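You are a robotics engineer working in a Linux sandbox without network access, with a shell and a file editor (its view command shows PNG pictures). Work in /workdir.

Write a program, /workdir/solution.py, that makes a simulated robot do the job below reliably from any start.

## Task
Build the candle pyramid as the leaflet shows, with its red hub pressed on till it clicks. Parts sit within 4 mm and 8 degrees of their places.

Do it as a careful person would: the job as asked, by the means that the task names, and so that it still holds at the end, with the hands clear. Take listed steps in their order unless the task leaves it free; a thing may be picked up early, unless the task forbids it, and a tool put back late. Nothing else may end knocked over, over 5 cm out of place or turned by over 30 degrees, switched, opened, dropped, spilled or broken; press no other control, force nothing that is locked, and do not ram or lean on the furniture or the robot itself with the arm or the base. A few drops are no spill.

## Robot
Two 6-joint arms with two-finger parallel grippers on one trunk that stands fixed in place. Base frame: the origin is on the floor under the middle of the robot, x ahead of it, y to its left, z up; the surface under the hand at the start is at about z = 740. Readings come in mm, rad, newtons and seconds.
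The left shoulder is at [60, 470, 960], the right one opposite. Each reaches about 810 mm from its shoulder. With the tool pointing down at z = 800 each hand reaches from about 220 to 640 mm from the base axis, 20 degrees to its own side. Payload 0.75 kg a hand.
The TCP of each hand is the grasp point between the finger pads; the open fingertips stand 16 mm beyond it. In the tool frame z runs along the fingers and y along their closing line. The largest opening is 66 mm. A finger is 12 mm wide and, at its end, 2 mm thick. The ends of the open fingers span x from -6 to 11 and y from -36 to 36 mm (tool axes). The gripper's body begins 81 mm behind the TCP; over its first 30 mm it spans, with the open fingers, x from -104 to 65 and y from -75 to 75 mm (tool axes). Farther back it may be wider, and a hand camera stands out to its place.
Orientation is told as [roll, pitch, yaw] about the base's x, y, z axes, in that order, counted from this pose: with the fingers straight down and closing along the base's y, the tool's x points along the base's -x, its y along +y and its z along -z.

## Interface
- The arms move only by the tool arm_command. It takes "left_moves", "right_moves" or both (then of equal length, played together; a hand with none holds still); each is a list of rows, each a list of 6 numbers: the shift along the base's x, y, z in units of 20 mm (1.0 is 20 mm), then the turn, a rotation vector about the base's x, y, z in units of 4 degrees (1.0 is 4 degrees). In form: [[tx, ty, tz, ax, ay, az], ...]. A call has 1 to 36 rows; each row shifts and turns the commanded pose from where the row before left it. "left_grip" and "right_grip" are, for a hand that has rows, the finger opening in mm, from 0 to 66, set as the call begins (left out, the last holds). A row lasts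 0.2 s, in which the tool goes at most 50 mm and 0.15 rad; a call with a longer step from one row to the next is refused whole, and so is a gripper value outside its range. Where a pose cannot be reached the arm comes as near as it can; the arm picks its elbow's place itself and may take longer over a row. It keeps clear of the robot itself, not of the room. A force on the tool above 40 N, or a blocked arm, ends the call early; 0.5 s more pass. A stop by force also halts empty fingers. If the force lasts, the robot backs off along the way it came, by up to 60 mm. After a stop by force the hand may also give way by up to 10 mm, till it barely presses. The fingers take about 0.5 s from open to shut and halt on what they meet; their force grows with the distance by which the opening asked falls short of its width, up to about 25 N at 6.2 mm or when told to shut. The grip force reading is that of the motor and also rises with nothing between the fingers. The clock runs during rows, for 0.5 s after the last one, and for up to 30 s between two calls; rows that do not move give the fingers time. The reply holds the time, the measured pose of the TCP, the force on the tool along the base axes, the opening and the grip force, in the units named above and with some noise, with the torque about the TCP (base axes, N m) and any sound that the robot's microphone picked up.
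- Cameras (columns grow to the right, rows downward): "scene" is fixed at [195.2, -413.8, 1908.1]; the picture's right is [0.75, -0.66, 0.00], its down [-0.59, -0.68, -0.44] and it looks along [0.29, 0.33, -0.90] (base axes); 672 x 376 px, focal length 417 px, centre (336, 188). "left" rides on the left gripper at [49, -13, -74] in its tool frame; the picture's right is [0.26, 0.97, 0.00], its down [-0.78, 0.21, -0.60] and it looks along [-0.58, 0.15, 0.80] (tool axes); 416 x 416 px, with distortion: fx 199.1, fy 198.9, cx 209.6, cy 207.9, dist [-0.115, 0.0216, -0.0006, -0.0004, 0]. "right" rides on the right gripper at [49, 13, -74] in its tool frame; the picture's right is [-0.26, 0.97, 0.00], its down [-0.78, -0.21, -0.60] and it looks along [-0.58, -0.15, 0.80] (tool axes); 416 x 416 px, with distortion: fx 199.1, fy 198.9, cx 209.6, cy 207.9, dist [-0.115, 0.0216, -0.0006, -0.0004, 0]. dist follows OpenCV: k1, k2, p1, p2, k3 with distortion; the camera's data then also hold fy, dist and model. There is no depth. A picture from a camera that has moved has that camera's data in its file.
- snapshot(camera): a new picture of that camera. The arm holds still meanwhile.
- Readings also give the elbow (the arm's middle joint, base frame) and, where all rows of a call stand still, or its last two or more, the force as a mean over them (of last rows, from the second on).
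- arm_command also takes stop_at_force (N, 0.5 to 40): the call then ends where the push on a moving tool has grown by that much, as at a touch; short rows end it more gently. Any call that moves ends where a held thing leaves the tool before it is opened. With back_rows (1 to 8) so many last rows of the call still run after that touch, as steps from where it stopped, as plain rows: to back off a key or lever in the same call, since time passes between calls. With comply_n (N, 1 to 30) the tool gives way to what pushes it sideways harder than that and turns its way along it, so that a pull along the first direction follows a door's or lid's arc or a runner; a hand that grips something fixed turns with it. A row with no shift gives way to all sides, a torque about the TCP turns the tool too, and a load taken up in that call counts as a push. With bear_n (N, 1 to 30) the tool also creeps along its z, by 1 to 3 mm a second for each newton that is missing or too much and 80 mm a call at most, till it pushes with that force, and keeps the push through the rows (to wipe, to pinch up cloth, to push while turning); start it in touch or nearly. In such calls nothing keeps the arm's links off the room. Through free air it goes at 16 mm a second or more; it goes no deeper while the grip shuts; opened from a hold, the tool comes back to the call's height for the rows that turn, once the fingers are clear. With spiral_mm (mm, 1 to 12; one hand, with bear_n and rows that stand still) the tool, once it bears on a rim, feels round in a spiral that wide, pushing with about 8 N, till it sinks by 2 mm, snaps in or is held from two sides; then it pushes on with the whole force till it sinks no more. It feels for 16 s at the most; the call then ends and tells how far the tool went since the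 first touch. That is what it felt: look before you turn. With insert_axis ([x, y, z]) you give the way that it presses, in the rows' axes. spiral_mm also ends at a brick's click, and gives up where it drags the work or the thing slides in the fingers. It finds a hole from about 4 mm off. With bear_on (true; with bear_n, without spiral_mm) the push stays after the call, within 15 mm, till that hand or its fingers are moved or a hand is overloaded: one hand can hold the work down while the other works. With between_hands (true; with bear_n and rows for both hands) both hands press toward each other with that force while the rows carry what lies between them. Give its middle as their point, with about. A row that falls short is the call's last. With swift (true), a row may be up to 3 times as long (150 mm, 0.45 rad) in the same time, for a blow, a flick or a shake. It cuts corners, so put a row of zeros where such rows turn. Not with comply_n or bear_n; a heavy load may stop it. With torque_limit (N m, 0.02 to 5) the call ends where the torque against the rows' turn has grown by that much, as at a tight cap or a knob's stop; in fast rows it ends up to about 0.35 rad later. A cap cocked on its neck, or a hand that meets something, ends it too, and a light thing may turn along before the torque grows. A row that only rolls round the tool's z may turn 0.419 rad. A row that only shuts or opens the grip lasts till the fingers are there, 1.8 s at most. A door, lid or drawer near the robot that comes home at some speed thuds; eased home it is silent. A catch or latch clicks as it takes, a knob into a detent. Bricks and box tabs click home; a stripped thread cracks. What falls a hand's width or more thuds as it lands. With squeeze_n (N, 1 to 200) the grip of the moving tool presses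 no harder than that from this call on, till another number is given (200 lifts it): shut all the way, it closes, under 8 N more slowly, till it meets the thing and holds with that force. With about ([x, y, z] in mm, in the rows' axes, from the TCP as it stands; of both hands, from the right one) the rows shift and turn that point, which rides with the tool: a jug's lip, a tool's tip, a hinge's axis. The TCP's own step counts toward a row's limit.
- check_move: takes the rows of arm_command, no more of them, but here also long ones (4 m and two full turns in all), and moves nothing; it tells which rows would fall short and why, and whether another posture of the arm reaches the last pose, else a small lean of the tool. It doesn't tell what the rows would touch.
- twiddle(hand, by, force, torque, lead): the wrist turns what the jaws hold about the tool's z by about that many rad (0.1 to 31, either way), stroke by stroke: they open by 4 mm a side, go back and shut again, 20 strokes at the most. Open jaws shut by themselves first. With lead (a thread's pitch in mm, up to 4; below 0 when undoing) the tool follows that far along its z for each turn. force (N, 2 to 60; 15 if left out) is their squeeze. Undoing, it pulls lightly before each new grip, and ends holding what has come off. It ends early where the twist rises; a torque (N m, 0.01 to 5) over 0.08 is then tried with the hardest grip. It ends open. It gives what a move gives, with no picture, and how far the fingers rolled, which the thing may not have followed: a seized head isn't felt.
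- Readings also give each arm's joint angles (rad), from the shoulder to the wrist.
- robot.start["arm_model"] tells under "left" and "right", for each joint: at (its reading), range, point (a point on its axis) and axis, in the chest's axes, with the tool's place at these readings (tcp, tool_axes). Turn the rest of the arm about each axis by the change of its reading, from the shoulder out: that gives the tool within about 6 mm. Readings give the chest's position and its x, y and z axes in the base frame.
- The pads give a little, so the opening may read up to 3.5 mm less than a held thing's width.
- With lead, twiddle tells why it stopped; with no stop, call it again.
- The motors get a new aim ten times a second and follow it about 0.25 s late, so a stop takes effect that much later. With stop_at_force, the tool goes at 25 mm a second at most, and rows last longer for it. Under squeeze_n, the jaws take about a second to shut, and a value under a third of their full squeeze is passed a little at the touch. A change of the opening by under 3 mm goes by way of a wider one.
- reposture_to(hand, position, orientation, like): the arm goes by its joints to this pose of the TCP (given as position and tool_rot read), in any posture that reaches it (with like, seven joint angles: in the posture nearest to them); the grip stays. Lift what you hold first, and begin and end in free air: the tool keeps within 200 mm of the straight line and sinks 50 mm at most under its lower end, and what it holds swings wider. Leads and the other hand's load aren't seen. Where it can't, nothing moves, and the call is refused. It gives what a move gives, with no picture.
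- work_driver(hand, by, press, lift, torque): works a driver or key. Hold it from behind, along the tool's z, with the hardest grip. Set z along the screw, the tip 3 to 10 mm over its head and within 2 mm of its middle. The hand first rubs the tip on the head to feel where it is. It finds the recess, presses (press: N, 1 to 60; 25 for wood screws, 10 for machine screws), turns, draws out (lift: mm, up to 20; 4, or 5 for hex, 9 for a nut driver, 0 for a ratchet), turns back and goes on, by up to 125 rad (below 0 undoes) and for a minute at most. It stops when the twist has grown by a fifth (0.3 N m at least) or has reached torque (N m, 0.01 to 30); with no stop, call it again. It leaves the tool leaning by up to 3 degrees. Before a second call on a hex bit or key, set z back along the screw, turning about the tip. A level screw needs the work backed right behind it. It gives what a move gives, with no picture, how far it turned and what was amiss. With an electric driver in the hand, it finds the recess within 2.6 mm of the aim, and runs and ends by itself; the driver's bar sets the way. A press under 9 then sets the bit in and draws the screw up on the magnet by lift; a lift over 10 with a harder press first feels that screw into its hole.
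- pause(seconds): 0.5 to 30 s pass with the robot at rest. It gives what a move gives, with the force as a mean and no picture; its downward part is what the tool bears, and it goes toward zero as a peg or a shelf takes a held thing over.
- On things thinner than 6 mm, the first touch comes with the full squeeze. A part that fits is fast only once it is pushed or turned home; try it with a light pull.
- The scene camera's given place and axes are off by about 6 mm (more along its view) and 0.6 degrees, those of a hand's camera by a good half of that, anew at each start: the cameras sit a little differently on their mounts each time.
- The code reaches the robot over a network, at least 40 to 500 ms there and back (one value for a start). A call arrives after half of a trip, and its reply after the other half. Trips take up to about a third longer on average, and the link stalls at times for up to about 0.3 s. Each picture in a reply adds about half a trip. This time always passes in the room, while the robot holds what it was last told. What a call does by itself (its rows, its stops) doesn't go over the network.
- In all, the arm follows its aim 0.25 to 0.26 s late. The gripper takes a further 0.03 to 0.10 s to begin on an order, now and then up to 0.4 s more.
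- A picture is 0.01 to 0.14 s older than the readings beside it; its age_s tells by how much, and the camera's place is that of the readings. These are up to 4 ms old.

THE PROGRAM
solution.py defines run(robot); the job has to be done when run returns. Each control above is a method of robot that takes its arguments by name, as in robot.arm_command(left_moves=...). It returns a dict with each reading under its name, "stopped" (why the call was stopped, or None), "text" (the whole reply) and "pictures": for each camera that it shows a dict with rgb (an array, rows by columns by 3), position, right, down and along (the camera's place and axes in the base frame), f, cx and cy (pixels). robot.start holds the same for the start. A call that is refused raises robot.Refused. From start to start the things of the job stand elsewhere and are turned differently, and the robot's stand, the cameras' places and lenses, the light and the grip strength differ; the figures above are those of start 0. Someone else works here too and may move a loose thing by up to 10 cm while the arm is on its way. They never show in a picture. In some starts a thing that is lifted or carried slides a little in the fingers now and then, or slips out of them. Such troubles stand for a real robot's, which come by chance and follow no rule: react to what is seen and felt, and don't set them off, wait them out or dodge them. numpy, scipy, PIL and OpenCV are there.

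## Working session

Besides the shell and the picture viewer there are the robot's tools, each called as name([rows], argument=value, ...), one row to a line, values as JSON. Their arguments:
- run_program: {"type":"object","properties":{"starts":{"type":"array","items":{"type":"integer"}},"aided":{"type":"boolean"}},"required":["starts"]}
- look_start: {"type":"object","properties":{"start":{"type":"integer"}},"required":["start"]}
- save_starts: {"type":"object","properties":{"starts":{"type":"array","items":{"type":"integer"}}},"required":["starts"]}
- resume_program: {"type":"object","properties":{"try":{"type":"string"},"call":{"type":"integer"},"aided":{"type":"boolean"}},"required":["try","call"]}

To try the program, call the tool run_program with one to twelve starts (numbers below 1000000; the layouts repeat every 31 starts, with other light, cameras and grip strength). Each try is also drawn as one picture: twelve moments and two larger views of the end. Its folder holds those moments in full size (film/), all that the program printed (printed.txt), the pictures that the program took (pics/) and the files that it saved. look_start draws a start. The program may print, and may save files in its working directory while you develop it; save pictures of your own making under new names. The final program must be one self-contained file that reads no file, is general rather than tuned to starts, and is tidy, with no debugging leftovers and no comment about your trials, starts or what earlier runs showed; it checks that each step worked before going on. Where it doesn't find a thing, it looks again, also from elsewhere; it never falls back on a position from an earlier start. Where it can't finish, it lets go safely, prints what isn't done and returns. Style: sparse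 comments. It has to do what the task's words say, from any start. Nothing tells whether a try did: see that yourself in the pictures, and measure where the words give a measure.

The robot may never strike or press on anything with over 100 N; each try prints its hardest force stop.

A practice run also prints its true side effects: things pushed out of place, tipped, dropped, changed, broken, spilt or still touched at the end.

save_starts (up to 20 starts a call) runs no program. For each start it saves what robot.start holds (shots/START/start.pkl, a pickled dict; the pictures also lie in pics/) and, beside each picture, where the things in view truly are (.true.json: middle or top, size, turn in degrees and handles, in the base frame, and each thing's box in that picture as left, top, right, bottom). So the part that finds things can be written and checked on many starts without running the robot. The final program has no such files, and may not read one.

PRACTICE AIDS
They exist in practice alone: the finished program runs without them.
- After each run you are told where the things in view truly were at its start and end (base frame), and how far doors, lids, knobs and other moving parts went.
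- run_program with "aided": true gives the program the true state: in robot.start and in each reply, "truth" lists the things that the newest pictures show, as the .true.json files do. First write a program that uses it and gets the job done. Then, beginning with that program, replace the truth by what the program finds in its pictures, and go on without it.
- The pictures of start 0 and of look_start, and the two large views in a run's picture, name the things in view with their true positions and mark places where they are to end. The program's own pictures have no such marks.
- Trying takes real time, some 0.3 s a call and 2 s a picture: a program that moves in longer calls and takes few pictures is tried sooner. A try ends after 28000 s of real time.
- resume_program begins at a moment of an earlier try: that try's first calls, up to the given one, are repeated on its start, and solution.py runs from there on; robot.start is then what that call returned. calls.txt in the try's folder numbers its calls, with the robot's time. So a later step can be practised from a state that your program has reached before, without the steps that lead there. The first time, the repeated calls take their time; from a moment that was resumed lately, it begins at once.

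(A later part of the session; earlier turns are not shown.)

run_program(starts=[333,334,335,336,337,339,340,343,345,352,354,355], aided=true)

```text
start 333: the program ran to its end; ended at 2402 s after 1342 calls; force stops 0; side effects: none; picture: runs/034_start333/film.png
truly, at the start (base frame, mm): pyramid base middle [376.0, 3.0, 760.0], turned -91.0 degrees; turntable middle [590.0, -82.0, 844.0], turned 117.0 degrees; little fir tree middle [387.0, 404.0, 772.0], turned -76.0 degrees; pyramid candle middle [270.0, 417.0, 782.0], turned -84.0 degrees; little fir tree middle [383.0, 148.0, 772.0], turned -141.0 degrees; pyramid candle middle [274.0, 373.0, 782.0], turned -84.0 degrees; little fir tree middle [518.0, 23.0, 772.0], turned -45.0 degrees; pyramid candle middle [279.0, 328.0, 782.0], turned -84.0 degrees; turned pillar middle [569.0, -217.0, 841.0], turned -99.0 degrees; turned pillar middle [562.0, -261.0, 841.0], turned -99.0 degrees; turned pillar middle [554.0, -306.0, 841.0], turned -99.0 degrees; three-armed yoke middle [340.0, -215.0, 745.0], turned -95.0 degrees; pyramid vane middle [489.0, 447.0, 759.0], turned -150.0 degrees; pyramid vane middle [406.0, 267.0, 747.0], turned -94.0 degrees; pyramid vane middle [516.0, 297.0, 765.0], turned 1.0 degrees; pyramid vane middle [622.0, 176.0, 747.0], turned -23.0 degrees
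truly, at the end (base frame, mm): pyramid base middle [375.0, 3.0, 760.0], turned -91.0 degrees; turntable middle [376.0, 3.0, 864.0], turned 149.0 degrees; little fir tree middle [391.0, -26.0, 821.0], turned 117.0 degrees; pyramid candle middle [414.0, -65.0, 801.0], turned 96.0 degrees; little fir tree middle [327.0, -38.0, 771.0], turned 45.0 degrees; pyramid candle middle [296.0, 4.0, 801.0], turned 8.0 degrees; little fir tree middle [340.0, 17.0, 808.0], turned -180.0 degrees; pyramid candle middle [415.0, 71.0, 801.0], turned -80.0 degrees; turned pillar middle [339.0, -57.0, 835.0], turned -75.0 degrees; turned pillar middle [445.0, 2.0, 835.0], turned -64.0 degrees; turned pillar middle [341.0, 65.0, 835.0], turned -142.0 degrees; three-armed yoke middle [367.0, -12.0, 915.0], turned 149.0 degrees; pyramid vane middle [377.0, 76.0, 982.0], turned 90.0 degrees; pyramid vane middle [379.0, -156.0, 749.0], turned 73.0 degrees; pyramid vane middle [314.0, 39.0, 982.0], turned 151.0 degrees; pyramid vane middle [441.0, -33.0, 981.0], turned -30.0 degrees

start 334: the program ran to its end; ended at 964 s after 420 calls; force stops 0; side effects: none; picture: runs/034_start334/film.png
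truly, at the start (base frame, mm): pyramid base middle [423.0, 8.0, 760.0], turned 91.0 degrees; turntable middle [243.0, -417.0, 844.0], turned 12.0 degrees; little fir tree middle [598.0, 283.0, 772.0], turned 76.0 degrees; pyramid candle middle [208.0, 380.0, 782.0], turned -90.0 degrees; little fir tree middle [311.0, 369.0, 772.0], turned -58.0 degrees; pyramid candle middle [208.0, 335.0, 782.0], turned -90.0 degrees; little fir tree middle [275.0, 147.0, 772.0], turned -133.0 degrees; pyramid candle middle [209.0, 290.0, 782.0], turned -90.0 degrees; turned pillar middle [481.0, -200.0, 841.0], turned -79.0 degrees; turned pillar middle [490.0, -244.0, 841.0], turned -79.0 degrees; turned pillar middle [498.0, -288.0, 841.0], turned -79.0 degrees; three-armed yoke middle [260.0, -247.0, 745.0], turned 20.0 degrees; pyramid vane middle [498.0, 525.0, 747.0], turned 16.0 degrees; pyramid vane middle [419.0, 381.0, 765.0], turned 0.0 degrees; pyramid vane middle [419.0, 331.0, 765.0], turned 0.0 degrees; pyramid vane middle [290.0, 244.0, 747.0], turned -109.0 degrees
truly, at the end (base frame, mm): pyramid base middle [428.0, -9.0, 760.0], turned 150.0 degrees; turntable middle [429.0, -5.0, 864.0], turned -15.0 degrees; little fir tree middle [393.0, 17.0, 820.0], turned 64.0 degrees; pyramid candle middle [208.0, 380.0, 782.0], turned -90.0 degrees; little fir tree middle [461.0, 2.0, 820.0], turned 93.0 degrees; pyramid candle middle [208.0, 335.0, 782.0], turned -90.0 degrees; little fir tree middle [420.0, -40.0, 822.0], turned -120.0 degrees; pyramid candle middle [209.0, 290.0, 782.0], turned -90.0 degrees; turned pillar middle [481.0, -200.0, 841.0], turned -79.0 degrees; turned pillar middle [490.0, -244.0, 841.0], turned -79.0 degrees; turned pillar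 middle [498.0, -288.0, 841.0], turned -79.0 degrees; three-armed yoke middle [260.0, -247.0, 745.0], turned 20.0 degrees; pyramid vane middle [498.0, 525.0, 747.0], turned 16.0 degrees; pyramid vane middle [419.0, 381.0, 765.0], turned 0.0 degrees; pyramid vane middle [419.0, 331.0, 765.0], turned 0.0 degrees; pyramid vane middle [290.0, 244.0, 747.0], turned -109.0 degrees

start 335: the program ran to its end; ended at 2340 s after 1243 calls; force stops 0; side effects: none; picture: runs/034_start335/film.png
truly, at the start (base frame, mm): pyramid base middle [390.0, -141.0, 760.0], turned -82.0 degrees; turntable middle [428.0, -696.0, 835.0], turned 84.0 degrees; little fir tree middle [355.0, 375.0, 772.0], turned -66.0 degrees; pyramid candle middle [197.0, 269.0, 782.0], turned -90.0 degrees; little fir tree middle [270.0, 166.0, 772.0], turned -51.0 degrees; pyramid candle middle [196.0, 224.0, 782.0], turned -90.0 degrees; little fir tree middle [256.0, 22.0, 772.0], turned 136.0 degrees; pyramid candle middle [196.0, 179.0, 782.0], turned -90.0 degrees; turned pillar middle [432.0, -373.0, 841.0], turned -84.0 degrees; turned pillar middle [437.0, -418.0, 841.0], turned -84.0 degrees; turned pillar middle [442.0, -462.0, 841.0], turned -84.0 degrees; three-armed yoke middle [310.0, -352.0, 745.0], turned -89.0 degrees; pyramid vane middle [598.0, 257.0, 747.0], turned -122.0 degrees; pyramid vane middle [408.0, 215.0, 765.0], turned 0.0 degrees; pyramid vane middle [408.0, 165.0, 765.0], turned 0.0 degrees; pyramid vane middle [408.0, 115.0, 765.0], turned 0.0 degrees
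truly, at the end (base frame, mm): pyramid base middle [338.0, -139.0, 760.0], turned -89.0 degrees; turntable middle [338.0, -140.0, 864.0], turned 120.0 degrees; little fir tree middle [308.0, -123.0, 821.0], turned 71.0 degrees; pyramid candle middle [258.0, -140.0, 801.0], turned 57.0 degrees; little fir tree middle [338.0, -174.0, 821.0], turned 168.0 degrees; pyramid candle middle [376.0, -70.0, 801.0], turned -35.0 degrees; little fir tree middle [367.0, -122.0, 821.0], turned 63.0 degrees; pyramid candle middle [378.0, -207.0, 801.0], turned -160.0 degrees; turned pillar middle [303.0, -200.0, 835.0], turned -40.0 degrees; turned pillar middle [408.0, -138.0, 835.0], turned -21.0 degrees; turned pillar middle [302.0, -79.0, 835.0], turned -145.0 degrees; three-armed yoke middle [329.0, -153.0, 915.0], turned 151.0 degrees; pyramid vane middle [411.0, -135.0, 981.0], turned 4.0 degrees; pyramid vane middle [297.0, -79.0, 982.0], turned 124.0 degrees; pyramid vane middle [265.0, -144.0, 982.0], turned -176.0 degrees; pyramid vane middle [371.0, -74.0, 981.0], turned 64.0 degrees

start 336: the program ran to its end; ended at 1206 s after 760 calls; force stops 0; side effects: none; picture: runs/034_start336/film.png
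truly, at the start (base frame, mm): pyramid base middle [428.0, 14.0, 760.0], turned -87.0 degrees; turntable middle [639.0, -467.0, 835.0], turned -130.0 degrees; little fir tree middle [346.0, 164.0, 772.0], turned -125.0 degrees; pyramid candle middle [244.0, 447.0, 782.0], turned -82.0 degrees; little fir tree middle [249.0, 20.0, 772.0], turned -112.0 degrees; pyramid candle middle [250.0, 402.0, 782.0], turned -82.0 degrees; little fir tree middle [261.0, -56.0, 772.0], turned -110.0 degrees; pyramid candle middle [257.0, 358.0, 782.0], turned -82.0 degrees; turned pillar middle [573.0, -199.0, 841.0], turned -99.0 degrees; turned pillar middle [565.0, -244.0, 841.0], turned -99.0 degrees; turned pillar middle [558.0, -288.0, 841.0], turned -99.0 degrees; three-armed yoke middle [297.0, -197.0, 745.0], turned -167.0 degrees; pyramid vane middle [538.0, 442.0, 747.0], turned 170.0 degrees; pyramid vane middle [652.0, 368.0, 747.0], turned 154.0 degrees; pyramid vane middle [597.0, 240.0, 747.0], turned 20.0 degrees; pyramid vane middle [458.0, 265.0, 765.0], turned 0.0 degrees
truly, at the end (base frame, mm): pyramid base middle [428.0, 14.0, 760.0], turned -87.0 degrees; turntable middle [428.0, 14.0, 864.0], turned -111.0 degrees; little fir tree middle [434.0, -20.0, 821.0], turned 20.0 degrees; pyramid candle middle [464.0, 84.0, 801.0], turned 68.0 degrees; little fir tree middle [454.0, 35.0, 821.0], turned 178.0 degrees; pyramid candle middle [350.0, 9.0, 801.0], turned 176.0 degrees; little fir tree middle [396.0, 26.0, 821.0], turned 141.0 degrees; pyramid candle middle [472.0, -52.0, 801.0], turned -96.0 degrees; turned pillar middle [397.0, -49.0, 835.0], turned -57.0 degrees; turned pillar middle [498.0, 18.0, 835.0], turned -83.0 degrees; turned pillar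 middle [390.0, 72.0, 835.0], turned -116.0 degrees; three-armed yoke middle [421.0, -1.0, 915.0], turned 154.0 degrees; pyramid vane middle [414.0, 86.0, 981.0], turned 101.0 degrees; pyramid vane middle [483.0, 62.0, 981.0], turned 41.0 degrees; pyramid vane middle [359.0, 37.0, 981.0], turned 161.0 degrees; pyramid vane middle [497.0, -10.0, 982.0], turned -19.0 degrees

start 337: the program ran to its end; ended at 1843 s after 874 calls; force stops 0; side effects: none; picture: runs/034_start337/film.png
truly, at the start (base frame, mm): pyramid base middle [425.0, -86.0, 760.0], turned -88.0 degrees; turntable middle [671.0, -472.0, 844.0], turned -52.0 degrees; little fir tree middle [337.0, 267.0, 772.0], turned 122.0 degrees; pyramid candle middle [260.0, 384.0, 782.0], turned -94.0 degrees; little fir tree middle [622.0, 307.0, 772.0], turned -160.0 degrees; pyramid candle middle [256.0, 339.0, 782.0], turned -94.0 degrees; little fir tree middle [260.0, -219.0, 772.0], turned -163.0 degrees; pyramid candle middle [253.0, 294.0, 782.0], turned -94.0 degrees; turned pillar middle [518.0, -241.0, 841.0], turned -83.0 degrees; turned pillar middle [523.0, -286.0, 841.0], turned -83.0 degrees; turned pillar middle [529.0, -331.0, 841.0], turned -83.0 degrees; three-armed yoke middle [343.0, -392.0, 745.0], turned -93.0 degrees; pyramid vane middle [573.0, 143.0, 747.0], turned -93.0 degrees; pyramid vane middle [444.0, 409.0, 756.0], turned 140.0 degrees; pyramid vane middle [456.0, 281.0, 765.0], turned 0.0 degrees; pyramid vane middle [456.0, 231.0, 765.0], turned 0.0 degrees
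truly, at the end (base frame, mm): pyramid base middle [399.0, 23.0, 760.0], turned -89.0 degrees; turntable middle [398.0, 23.0, 864.0], turned -88.0 degrees; little fir tree middle [415.0, 53.0, 821.0], turned -67.0 degrees; pyramid candle middle [320.0, 22.0, 801.0], turned 3.0 degrees; little fir tree middle [364.0, 21.0, 821.0], turned 57.0 degrees; pyramid candle middle [440.0, -45.0, 801.0], turned 75.0 degrees; turned pillar middle [469.0, 25.0, 835.0], turned -50.0 degrees; turned pillar middle [362.0, 83.0, 835.0], turned -112.0 degrees; three-armed yoke middle [390.0, 38.0, 915.0], turned 31.0 degrees; pyramid vane middle [337.0, -18.0, 981.0], turned -146.0 degrees; pyramid vane middle [394.0, 96.0, 982.0], turned 94.0 degrees; pyramid vane middle [464.0, -10.0, 982.0], turned -26.0 degrees; pyramid vane middle [459.0, 63.0, 982.0], turned 34.0 degrees; pyramid vane middle [332.0, 55.0, 981.0], turned 154.0 degrees; pyramid vane middle [403.0, -50.0, 983.0], turned -86.0 degrees; vane hub middle [398.0, 23.0, 969.0], turned -146.0 degrees

start 339: the program ran to its end; ended at 1776 s after 1123 calls; force stops 8, the hardest at 44 N; side effects: py rack was pushed out of place; picture: runs/034_start339/film.png
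truly, at the start (base frame, mm): pyramid base middle [479.0, -108.0, 760.0], turned -95.0 degrees; turntable middle [629.0, -308.0, 844.0], turned 84.0 degrees; little fir tree middle [280.0, 73.0, 772.0], turned 43.0 degrees; pyramid candle middle [306.0, 358.0, 782.0], turned -91.0 degrees; little fir tree middle [376.0, 130.0, 772.0], turned -128.0 degrees; pyramid candle middle [305.0, 313.0, 782.0], turned -91.0 degrees; little fir tree middle [359.0, 35.0, 772.0], turned 119.0 degrees; pyramid candle middle [304.0, 268.0, 782.0], turned -91.0 degrees; turned pillar middle [522.0, -273.0, 841.0], turned -99.0 degrees; turned pillar middle [516.0, -317.0, 841.0], turned -99.0 degrees; turned pillar middle [509.0, -362.0, 841.0], turned -99.0 degrees; three-armed yoke middle [335.0, -338.0, 745.0], turned -99.0 degrees; pyramid vane middle [508.0, 421.0, 747.0], turned 162.0 degrees; pyramid vane middle [508.0, 265.0, 765.0], turned 0.0 degrees; pyramid vane middle [626.0, 317.0, 747.0], turned -76.0 degrees; pyramid vane middle [521.0, 173.0, 747.0], turned 74.0 degrees
truly, at the end (base frame, mm): pyramid base middle [353.0, -119.0, 760.0], turned -89.0 degrees; turntable middle [353.0, -123.0, 864.0], turned -156.0 degrees; little fir tree middle [340.0, -90.0, 823.0], turned -171.0 degrees; pyramid candle middle [393.0, -187.0, 801.0], turned 77.0 degrees; little fir tree middle [333.0, -149.0, 820.0], turned -25.0 degrees; pyramid candle middle [392.0, -50.0, 801.0], turned -77.0 degrees; turned pillar middle [319.0, -183.0, 835.0], turned -61.0 degrees; turned pillar middle [424.0, -121.0, 835.0], turned -59.0 degrees; turned pillar middle [318.0, -62.0, 835.0], turned -179.0 degrees; three-armed yoke middle [345.0, -110.0, 915.0], turned 31.0 degrees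; pyramid vane middle [329.0, -198.0, 979.0], turned -109.0 degrees; pyramid vane middle [400.0, -185.0, 978.0], turned -50.0 degrees; pyramid vane middle [397.0, 309.0, 751.0], turned -107.0 degrees; pyramid vane middle [597.0, 145.0, 747.0], turned 67.0 degrees; pyramid vane middle [281.0, -140.0, 981.0], turned -171.0 degrees; pyramid vane middle [426.0, -117.0, 982.0], turned 9.0 degrees

start 340: the program ran to its end; ended at 1755 s after 1022 calls; force stops 3, the hardest at 40 N; side effects: py rack tipped; py rack was pushed out of place; picture: runs/034_start340/film.png
truly, at the start (base frame, mm): pyramid base middle [340.0, 42.0, 760.0], turned 1.0 degrees; turntable middle [529.0, -175.0, 844.0], turned -164.0 degrees; little fir tree middle [218.0, 541.0, 772.0], turned -26.0 degrees; pyramid candle middle [211.0, 458.0, 782.0], turned -91.0 degrees; little fir tree middle [288.0, 438.0, 772.0], turned 50.0 degrees; pyramid candle middle [210.0, 413.0, 782.0], turned -91.0 degrees; little fir tree middle [206.0, 213.0, 777.0], turned -91.0 degrees; pyramid candle middle [209.0, 368.0, 782.0], turned -91.0 degrees; turned pillar middle [405.0, -190.0, 841.0], turned -89.0 degrees; turned pillar middle [406.0, -235.0, 841.0], turned -89.0 degrees; turned pillar middle [407.0, -280.0, 841.0], turned -89.0 degrees; three-armed yoke middle [275.0, -182.0, 745.0], turned 89.0 degrees; pyramid vane middle [559.0, 334.0, 747.0], turned 41.0 degrees; pyramid vane middle [295.0, 306.0, 747.0], turned 65.0 degrees; pyramid vane middle [408.0, 365.0, 765.0], turned 0.0 degrees; pyramid vane middle [509.0, 141.0, 747.0], turned -107.0 degrees
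truly, at the end (base frame, mm): pyramid base middle [452.0, 96.0, 760.0], turned 16.0 degrees; turntable middle [492.0, -45.0, 797.0], turned 13.0 degrees; little fir tree middle [415.0, 81.0, 772.0], turned -99.0 degrees; pyramid candle middle [460.0, -15.0, 764.0], turned 149.0 degrees; little fir tree middle [334.0, 290.0, 752.0], turned -177.0 degrees; pyramid candle middle [375.0, 115.0, 801.0], turned 61.0 degrees; little fir tree middle [588.0, 287.0, 752.0], turned 172.0 degrees; pyramid candle middle [507.0, 152.0, 801.0], turned -68.0 degrees; turned pillar middle [593.0, 69.0, 800.0], turned -104.0 degrees; turned pillar middle [403.0, 45.0, 835.0], turned -58.0 degrees; turned pillar middle [433.0, 163.0, 835.0], turned -120.0 degrees; three-armed yoke middle [488.0, -99.0, 804.0], turned -14.0 degrees; pyramid vane middle [564.0, 475.0, 747.0], turned 120.0 degrees; pyramid vane middle [301.0, 303.0, 747.0], turned 62.0 degrees; pyramid vane middle [640.0, 199.0, 801.0], turned -16.0 degrees; pyramid vane middle [497.0, 398.0, 747.0], turned -25.0 degrees

start 343: the program ran to its end; ended at 1712 s after 918 calls; force stops 0; side effects: none; picture: runs/034_start343/film.png
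truly, at the start (base frame, mm): pyramid base middle [409.0, -51.0, 760.0], turned 177.0 degrees; turntable middle [607.0, -449.0, 835.0], turned 32.0 degrees; little fir tree middle [332.0, 262.0, 772.0], turned 38.0 degrees; pyramid candle middle [239.0, 307.0, 782.0], turned -85.0 degrees; little fir tree middle [240.0, 22.0, 772.0], turned 70.0 degrees; pyramid candle middle [244.0, 262.0, 782.0], turned -85.0 degrees; little fir tree middle [238.0, 432.0, 772.0], turned -64.0 degrees; pyramid candle middle [248.0, 217.0, 782.0], turned -85.0 degrees; turned pillar middle [488.0, -278.0, 841.0], turned -88.0 degrees; turned pillar middle [489.0, -323.0, 841.0], turned -88.0 degrees; turned pillar middle [490.0, -368.0, 841.0], turned -88.0 degrees; three-armed yoke middle [335.0, -269.0, 745.0], turned -175.0 degrees; pyramid vane middle [523.0, 428.0, 747.0], turned 93.0 degrees; pyramid vane middle [346.0, 437.0, 747.0], turned 94.0 degrees; pyramid vane middle [483.0, 259.0, 765.0], turned -3.0 degrees; pyramid vane middle [481.0, 209.0, 765.0], turned -3.0 degrees
truly, at the end (base frame, mm): pyramid base middle [409.0, -51.0, 760.0], turned 177.0 degrees; turntable middle [409.0, -51.0, 864.0], turned -56.0 degrees; little fir tree middle [440.0, -65.0, 821.0], turned -114.0 degrees; pyramid candle middle [475.0, -93.0, 801.0], turned 118.0 degrees; little fir tree middle [406.0, -16.0, 821.0], turned -24.0 degrees; pyramid candle middle [413.0, 28.0, 801.0], turned -34.0 degrees; turned pillar middle [405.0, -120.0, 835.0], turned -71.0 degrees; turned pillar middle [350.0, -12.0, 835.0], turned -117.0 degrees; turned pillar middle [471.0, -19.0, 835.0], turned -47.0 degrees; three-armed yoke middle [409.0, -67.0, 915.0], turned 177.0 degrees; pyramid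 vane middle [342.0, -22.0, 982.0], turned 157.0 degrees; pyramid vane middle [417.0, -124.0, 981.0], turned -84.0 degrees; pyramid vane middle [468.0, -8.0, 982.0], turned 36.0 degrees; pyramid vane middle [476.0, -80.0, 981.0], turned -24.0 degrees; pyramid vane middle [401.0, 22.0, 982.0], turned 96.0 degrees; pyramid vane middle [350.0, -94.0, 982.0], turned -144.0 degrees

start 345: the program ran to its end; ended at 2828 s after 1451 calls; force stops 1, the hardest at 40 N; side effects: none; picture: runs/034_start345/film.png
truly, at the start (base frame, mm): pyramid base middle [468.0, -200.0, 760.0], turned -90.0 degrees; turntable middle [485.0, -661.0, 844.0], turned -109.0 degrees; little fir tree middle [310.0, 286.0, 772.0], turned 73.0 degrees; pyramid candle middle [299.0, 132.0, 782.0], turned -95.0 degrees; little fir tree middle [278.0, -268.0, 772.0], turned -30.0 degrees; pyramid candle middle [295.0, 87.0, 782.0], turned -95.0 degrees; little fir tree middle [400.0, -53.0, 772.0], turned 25.0 degrees; pyramid candle middle [291.0, 42.0, 782.0], turned -95.0 degrees; turned pillar middle [546.0, -362.0, 841.0], turned -85.0 degrees; turned pillar middle [550.0, -407.0, 841.0], turned -85.0 degrees; turned pillar middle [553.0, -452.0, 841.0], turned -85.0 degrees; three-armed yoke middle [376.0, -446.0, 745.0], turned 119.0 degrees; pyramid vane middle [411.0, 320.0, 747.0], turned 21.0 degrees; pyramid vane middle [686.0, 187.0, 747.0], turned 59.0 degrees; pyramid vane middle [600.0, 83.0, 747.0], turned -5.0 degrees; pyramid vane middle [385.0, 66.0, 747.0], turned 61.0 degrees
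truly, at the end (base frame, mm): pyramid base middle [395.0, -187.0, 760.0], turned -76.0 degrees; turntable middle [394.0, -186.0, 864.0], turned -80.0 degrees; little fir tree middle [406.0, -155.0, 821.0], turned 159.0 degrees; pyramid candle middle [416.0, -111.0, 801.0], turned -66.0 degrees; little fir tree middle [362.0, -192.0, 821.0], turned 175.0 degrees; pyramid candle middle [451.0, -243.0, 801.0], turned -112.0 degrees; little fir tree middle [416.0, -213.0, 822.0], turned 123.0 degrees; pyramid candle middle [319.0, -207.0, 801.0], turned 169.0 degrees; turned pillar middle [374.0, -253.0, 835.0], turned -47.0 degrees; turned pillar middle [462.0, -169.0, 835.0], turned -37.0 degrees; turned pillar middle [346.0, -124.0, 835.0], turned -121.0 degrees; three-armed yoke middle [410.0, -181.0, 908.0], turned -80.0 degrees; pyramid vane middle [345.0, -129.0, 980.0], turned 130.0 degrees; pyramid vane middle [465.0, -172.0, 982.0], turned 10.0 degrees; pyramid vane middle [367.0, -253.0, 982.0], turned -110.0 degrees; pyramid vane middle [417.0, -116.0, 981.0], turned 70.0 degrees
ise RuntimeError('call cap')
                 ^^^^^^^^^^^^^^^^^^^^^^^^^^^^^^
RuntimeError: call cap

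start 352: the program ran to its end; ended at 1700 s after 984 calls; force stops 0; side effects: none; picture: runs/034_start352/film.png
truly, at the start (base frame, mm): pyramid base middle [489.0, -61.0, 760.0], turned -90.0 degrees; turntable middle [676.0, -440.0, 835.0], turned -10.0 degrees; little fir tree middle [311.0, -60.0, 772.0], turned -80.0 degrees; pyramid candle middle [271.0, 323.0, 782.0], turned -90.0 degrees; little fir tree middle [642.0, 421.0, 772.0], turned -47.0 degrees; pyramid candle middle [272.0, 278.0, 782.0], turned -90.0 degrees; little fir tree middle [346.0, 127.0, 772.0], turned -46.0 degrees; pyramid candle middle [272.0, 233.0, 782.0], turned -90.0 degrees; turned pillar middle [583.0, -238.0, 841.0], turned -96.0 degrees; turned pillar middle [579.0, -283.0, 841.0], turned -96.0 degrees; turned pillar middle [574.0, -328.0, 841.0], turned -96.0 degrees; three-armed yoke middle [406.0, -321.0, 745.0], turned -130.0 degrees; pyramid vane middle [347.0, 341.0, 747.0], turned 81.0 degrees; pyramid vane middle [498.0, 460.0, 747.0], turned 174.0 degrees; pyramid vane middle [524.0, 238.0, 765.0], turned 2.0 degrees; pyramid vane middle [656.0, 45.0, 747.0], turned 69.0 degrees
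truly, at the end (base frame, mm): pyramid base middle [489.0, -61.0, 760.0], turned -89.0 degrees; turntable middle [489.0, -61.0, 864.0], turned -106.0 degrees; little fir tree middle [514.0, -37.0, 821.0], turned 80.0 degrees; pyramid candle middle [528.0, 8.0, 801.0], turned -63.0 degrees; little fir tree middle [457.0, -52.0, 821.0], turned 28.0 degrees; pyramid candle middle [410.0, -62.0, 801.0], turned -2.0 degrees; little fir tree middle [497.0, -94.0, 821.0], turned 160.0 degrees; pyramid candle middle [530.0, -129.0, 801.0], turned -101.0 degrees; turned pillar middle [455.0, -122.0, 835.0], turned -59.0 degrees; turned pillar middle [453.0, -1.0, 835.0], turned -153.0 degrees; turned pillar middle [559.0, -60.0, 835.0], turned -64.0 degrees; three-armed yoke middle [481.0, -76.0, 915.0], turned 151.0 degrees; pyramid vane middle [507.0, 10.0, 982.0], turned 76.0 degrees; pyramid vane middle [437.0, -10.0, 982.0], turned 136.0 degrees; pyramid vane middle [560.0, -42.0, 982.0], turned 16.0 degrees; pyramid vane middle [419.0, -81.0, 982.0], turned -164.0 degrees

start 354: the program ran to its end; ended at 1716 s after 1042 calls; force stops 0; side effects: none; picture: runs/034_start354/film.png
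truly, at the start (base frame, mm): pyramid base middle [502.0, -86.0, 760.0], turned -88.0 degrees; turntable middle [654.0, -464.0, 835.0], turned -109.0 degrees; little fir tree middle [390.0, 146.0, 772.0], turned -173.0 degrees; pyramid candle middle [308.0, 254.0, 782.0], turned -84.0 degrees; little fir tree middle [348.0, -137.0, 772.0], turned 91.0 degrees; pyramid candle middle [313.0, 209.0, 782.0], turned -84.0 degrees; little fir tree middle [342.0, -198.0, 772.0], turned -71.0 degrees; pyramid candle middle [318.0, 164.0, 782.0], turned -84.0 degrees; turned pillar middle [542.0, -290.0, 841.0], turned -88.0 degrees; turned pillar middle [544.0, -335.0, 841.0], turned -88.0 degrees; turned pillar middle [545.0, -380.0, 841.0], turned -88.0 degrees; three-armed yoke middle [342.0, -328.0, 745.0], turned -98.0 degrees; pyramid vane middle [508.0, 315.0, 765.0], turned 0.0 degrees; pyramid vane middle [646.0, 413.0, 747.0], turned 19.0 degrees; pyramid vane middle [334.0, 396.0, 747.0], turned 27.0 degrees; pyramid vane middle [643.0, 246.0, 747.0], turned 152.0 degrees
truly, at the end (base frame, mm): pyramid base middle [467.0, -68.0, 760.0], turned -89.0 degrees; turntable middle [467.0, -69.0, 864.0], turned 153.0 degrees; little fir tree middle [433.0, -70.0, 821.0], turned 179.0 degrees; pyramid candle middle [388.0, -69.0, 801.0], turned 4.0 degrees; little fir tree middle [486.0, -97.0, 821.0], turned 169.0 degrees; pyramid candle middle [505.0, 1.0, 801.0], turned -62.0 degrees; little fir tree middle [482.0, -38.0, 821.0], turned 87.0 degrees; pyramid candle middle [508.0, -135.0, 801.0], turned -104.0 degrees; turned pillar middle [433.0, -130.0, 835.0], turned -55.0 degrees; turned pillar middle [537.0, -67.0, 835.0], turned -49.0 degrees; turned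 pillar middle [431.0, -9.0, 835.0], turned -138.0 degrees; three-armed yoke middle [458.0, -54.0, 915.0], turned 31.0 degrees; pyramid vane middle [540.0, -65.0, 981.0], turned 4.0 degrees; pyramid vane middle [426.0, -9.0, 982.0], turned 124.0 degrees; pyramid vane middle [508.0, -130.0, 981.0], turned -56.0 degrees; pyramid vane middle [394.0, -75.0, 982.0], turned -176.0 degrees

start 355: the program ran to its end; ended at 1526 s after 901 calls; force stops 0; side effects: none; picture: runs/034_start355/film.png
truly, at the start (base frame, mm): pyramid base middle [417.0, -94.0, 760.0], turned -91.0 degrees; turntable middle [308.0, -504.0, 844.0], turned 22.0 degrees; little fir tree middle [346.0, 232.0, 772.0], turned -166.0 degrees; pyramid candle middle [219.0, 283.0, 782.0], turned -86.0 degrees; little fir tree middle [240.0, -137.0, 772.0], turned -177.0 degrees; pyramid candle middle [222.0, 238.0, 782.0], turned -86.0 degrees; little fir tree middle [499.0, 49.0, 772.0], turned 35.0 degrees; pyramid candle middle [226.0, 193.0, 782.0], turned -86.0 degrees; turned pillar middle [488.0, -290.0, 841.0], turned -90.0 degrees; turned pillar middle [488.0, -335.0, 841.0], turned -90.0 degrees; turned pillar middle [488.0, -380.0, 841.0], turned -90.0 degrees; three-armed yoke middle [320.0, -318.0, 745.0], turned 9.0 degrees; pyramid vane middle [591.0, 367.0, 747.0], turned 0.0 degrees; pyramid vane middle [458.0, 265.0, 765.0], turned 0.0 degrees; pyramid vane middle [310.0, 325.0, 747.0], turned 74.0 degrees; pyramid vane middle [458.0, 165.0, 765.0], turned 0.0 degrees
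truly, at the end (base frame, mm): pyramid base middle [417.0, -95.0, 760.0], turned -91.0 degrees; turntable middle [416.0, -95.0, 864.0], turned 65.0 degrees; little fir tree middle [414.0, -61.0, 821.0], turned -143.0 degrees; pyramid candle middle [455.0, -163.0, 801.0], turned 116.0 degrees; little fir tree middle [448.0, -109.0, 821.0], turned -165.0 degrees; pyramid candle middle [338.0, -94.0, 801.0], turned 14.0 degrees; little fir tree middle [389.0, -114.0, 821.0], turned 65.0 degrees; pyramid candle middle [457.0, -27.0, 801.0], turned -52.0 degrees; turned pillar middle [381.0, -155.0, 835.0], turned -54.0 degrees; turned pillar middle [487.0, -95.0, 835.0], turned -53.0 degrees; turned pillar middle [383.0, -33.0, 835.0], turned -147.0 degrees; three-armed yoke middle [408.0, -109.0, 915.0], turned 149.0 degrees; pyramid vane middle [436.0, -24.0, 981.0], turned 75.0 degrees; pyramid vane middle [346.0, -113.0, 981.0], turned -165.0 degrees; pyramid vane middle [487.0, -75.0, 982.0], turned 15.0 degrees; pyramid vane middle [397.0, -165.0, 982.0], turned -105.0 degrees
```

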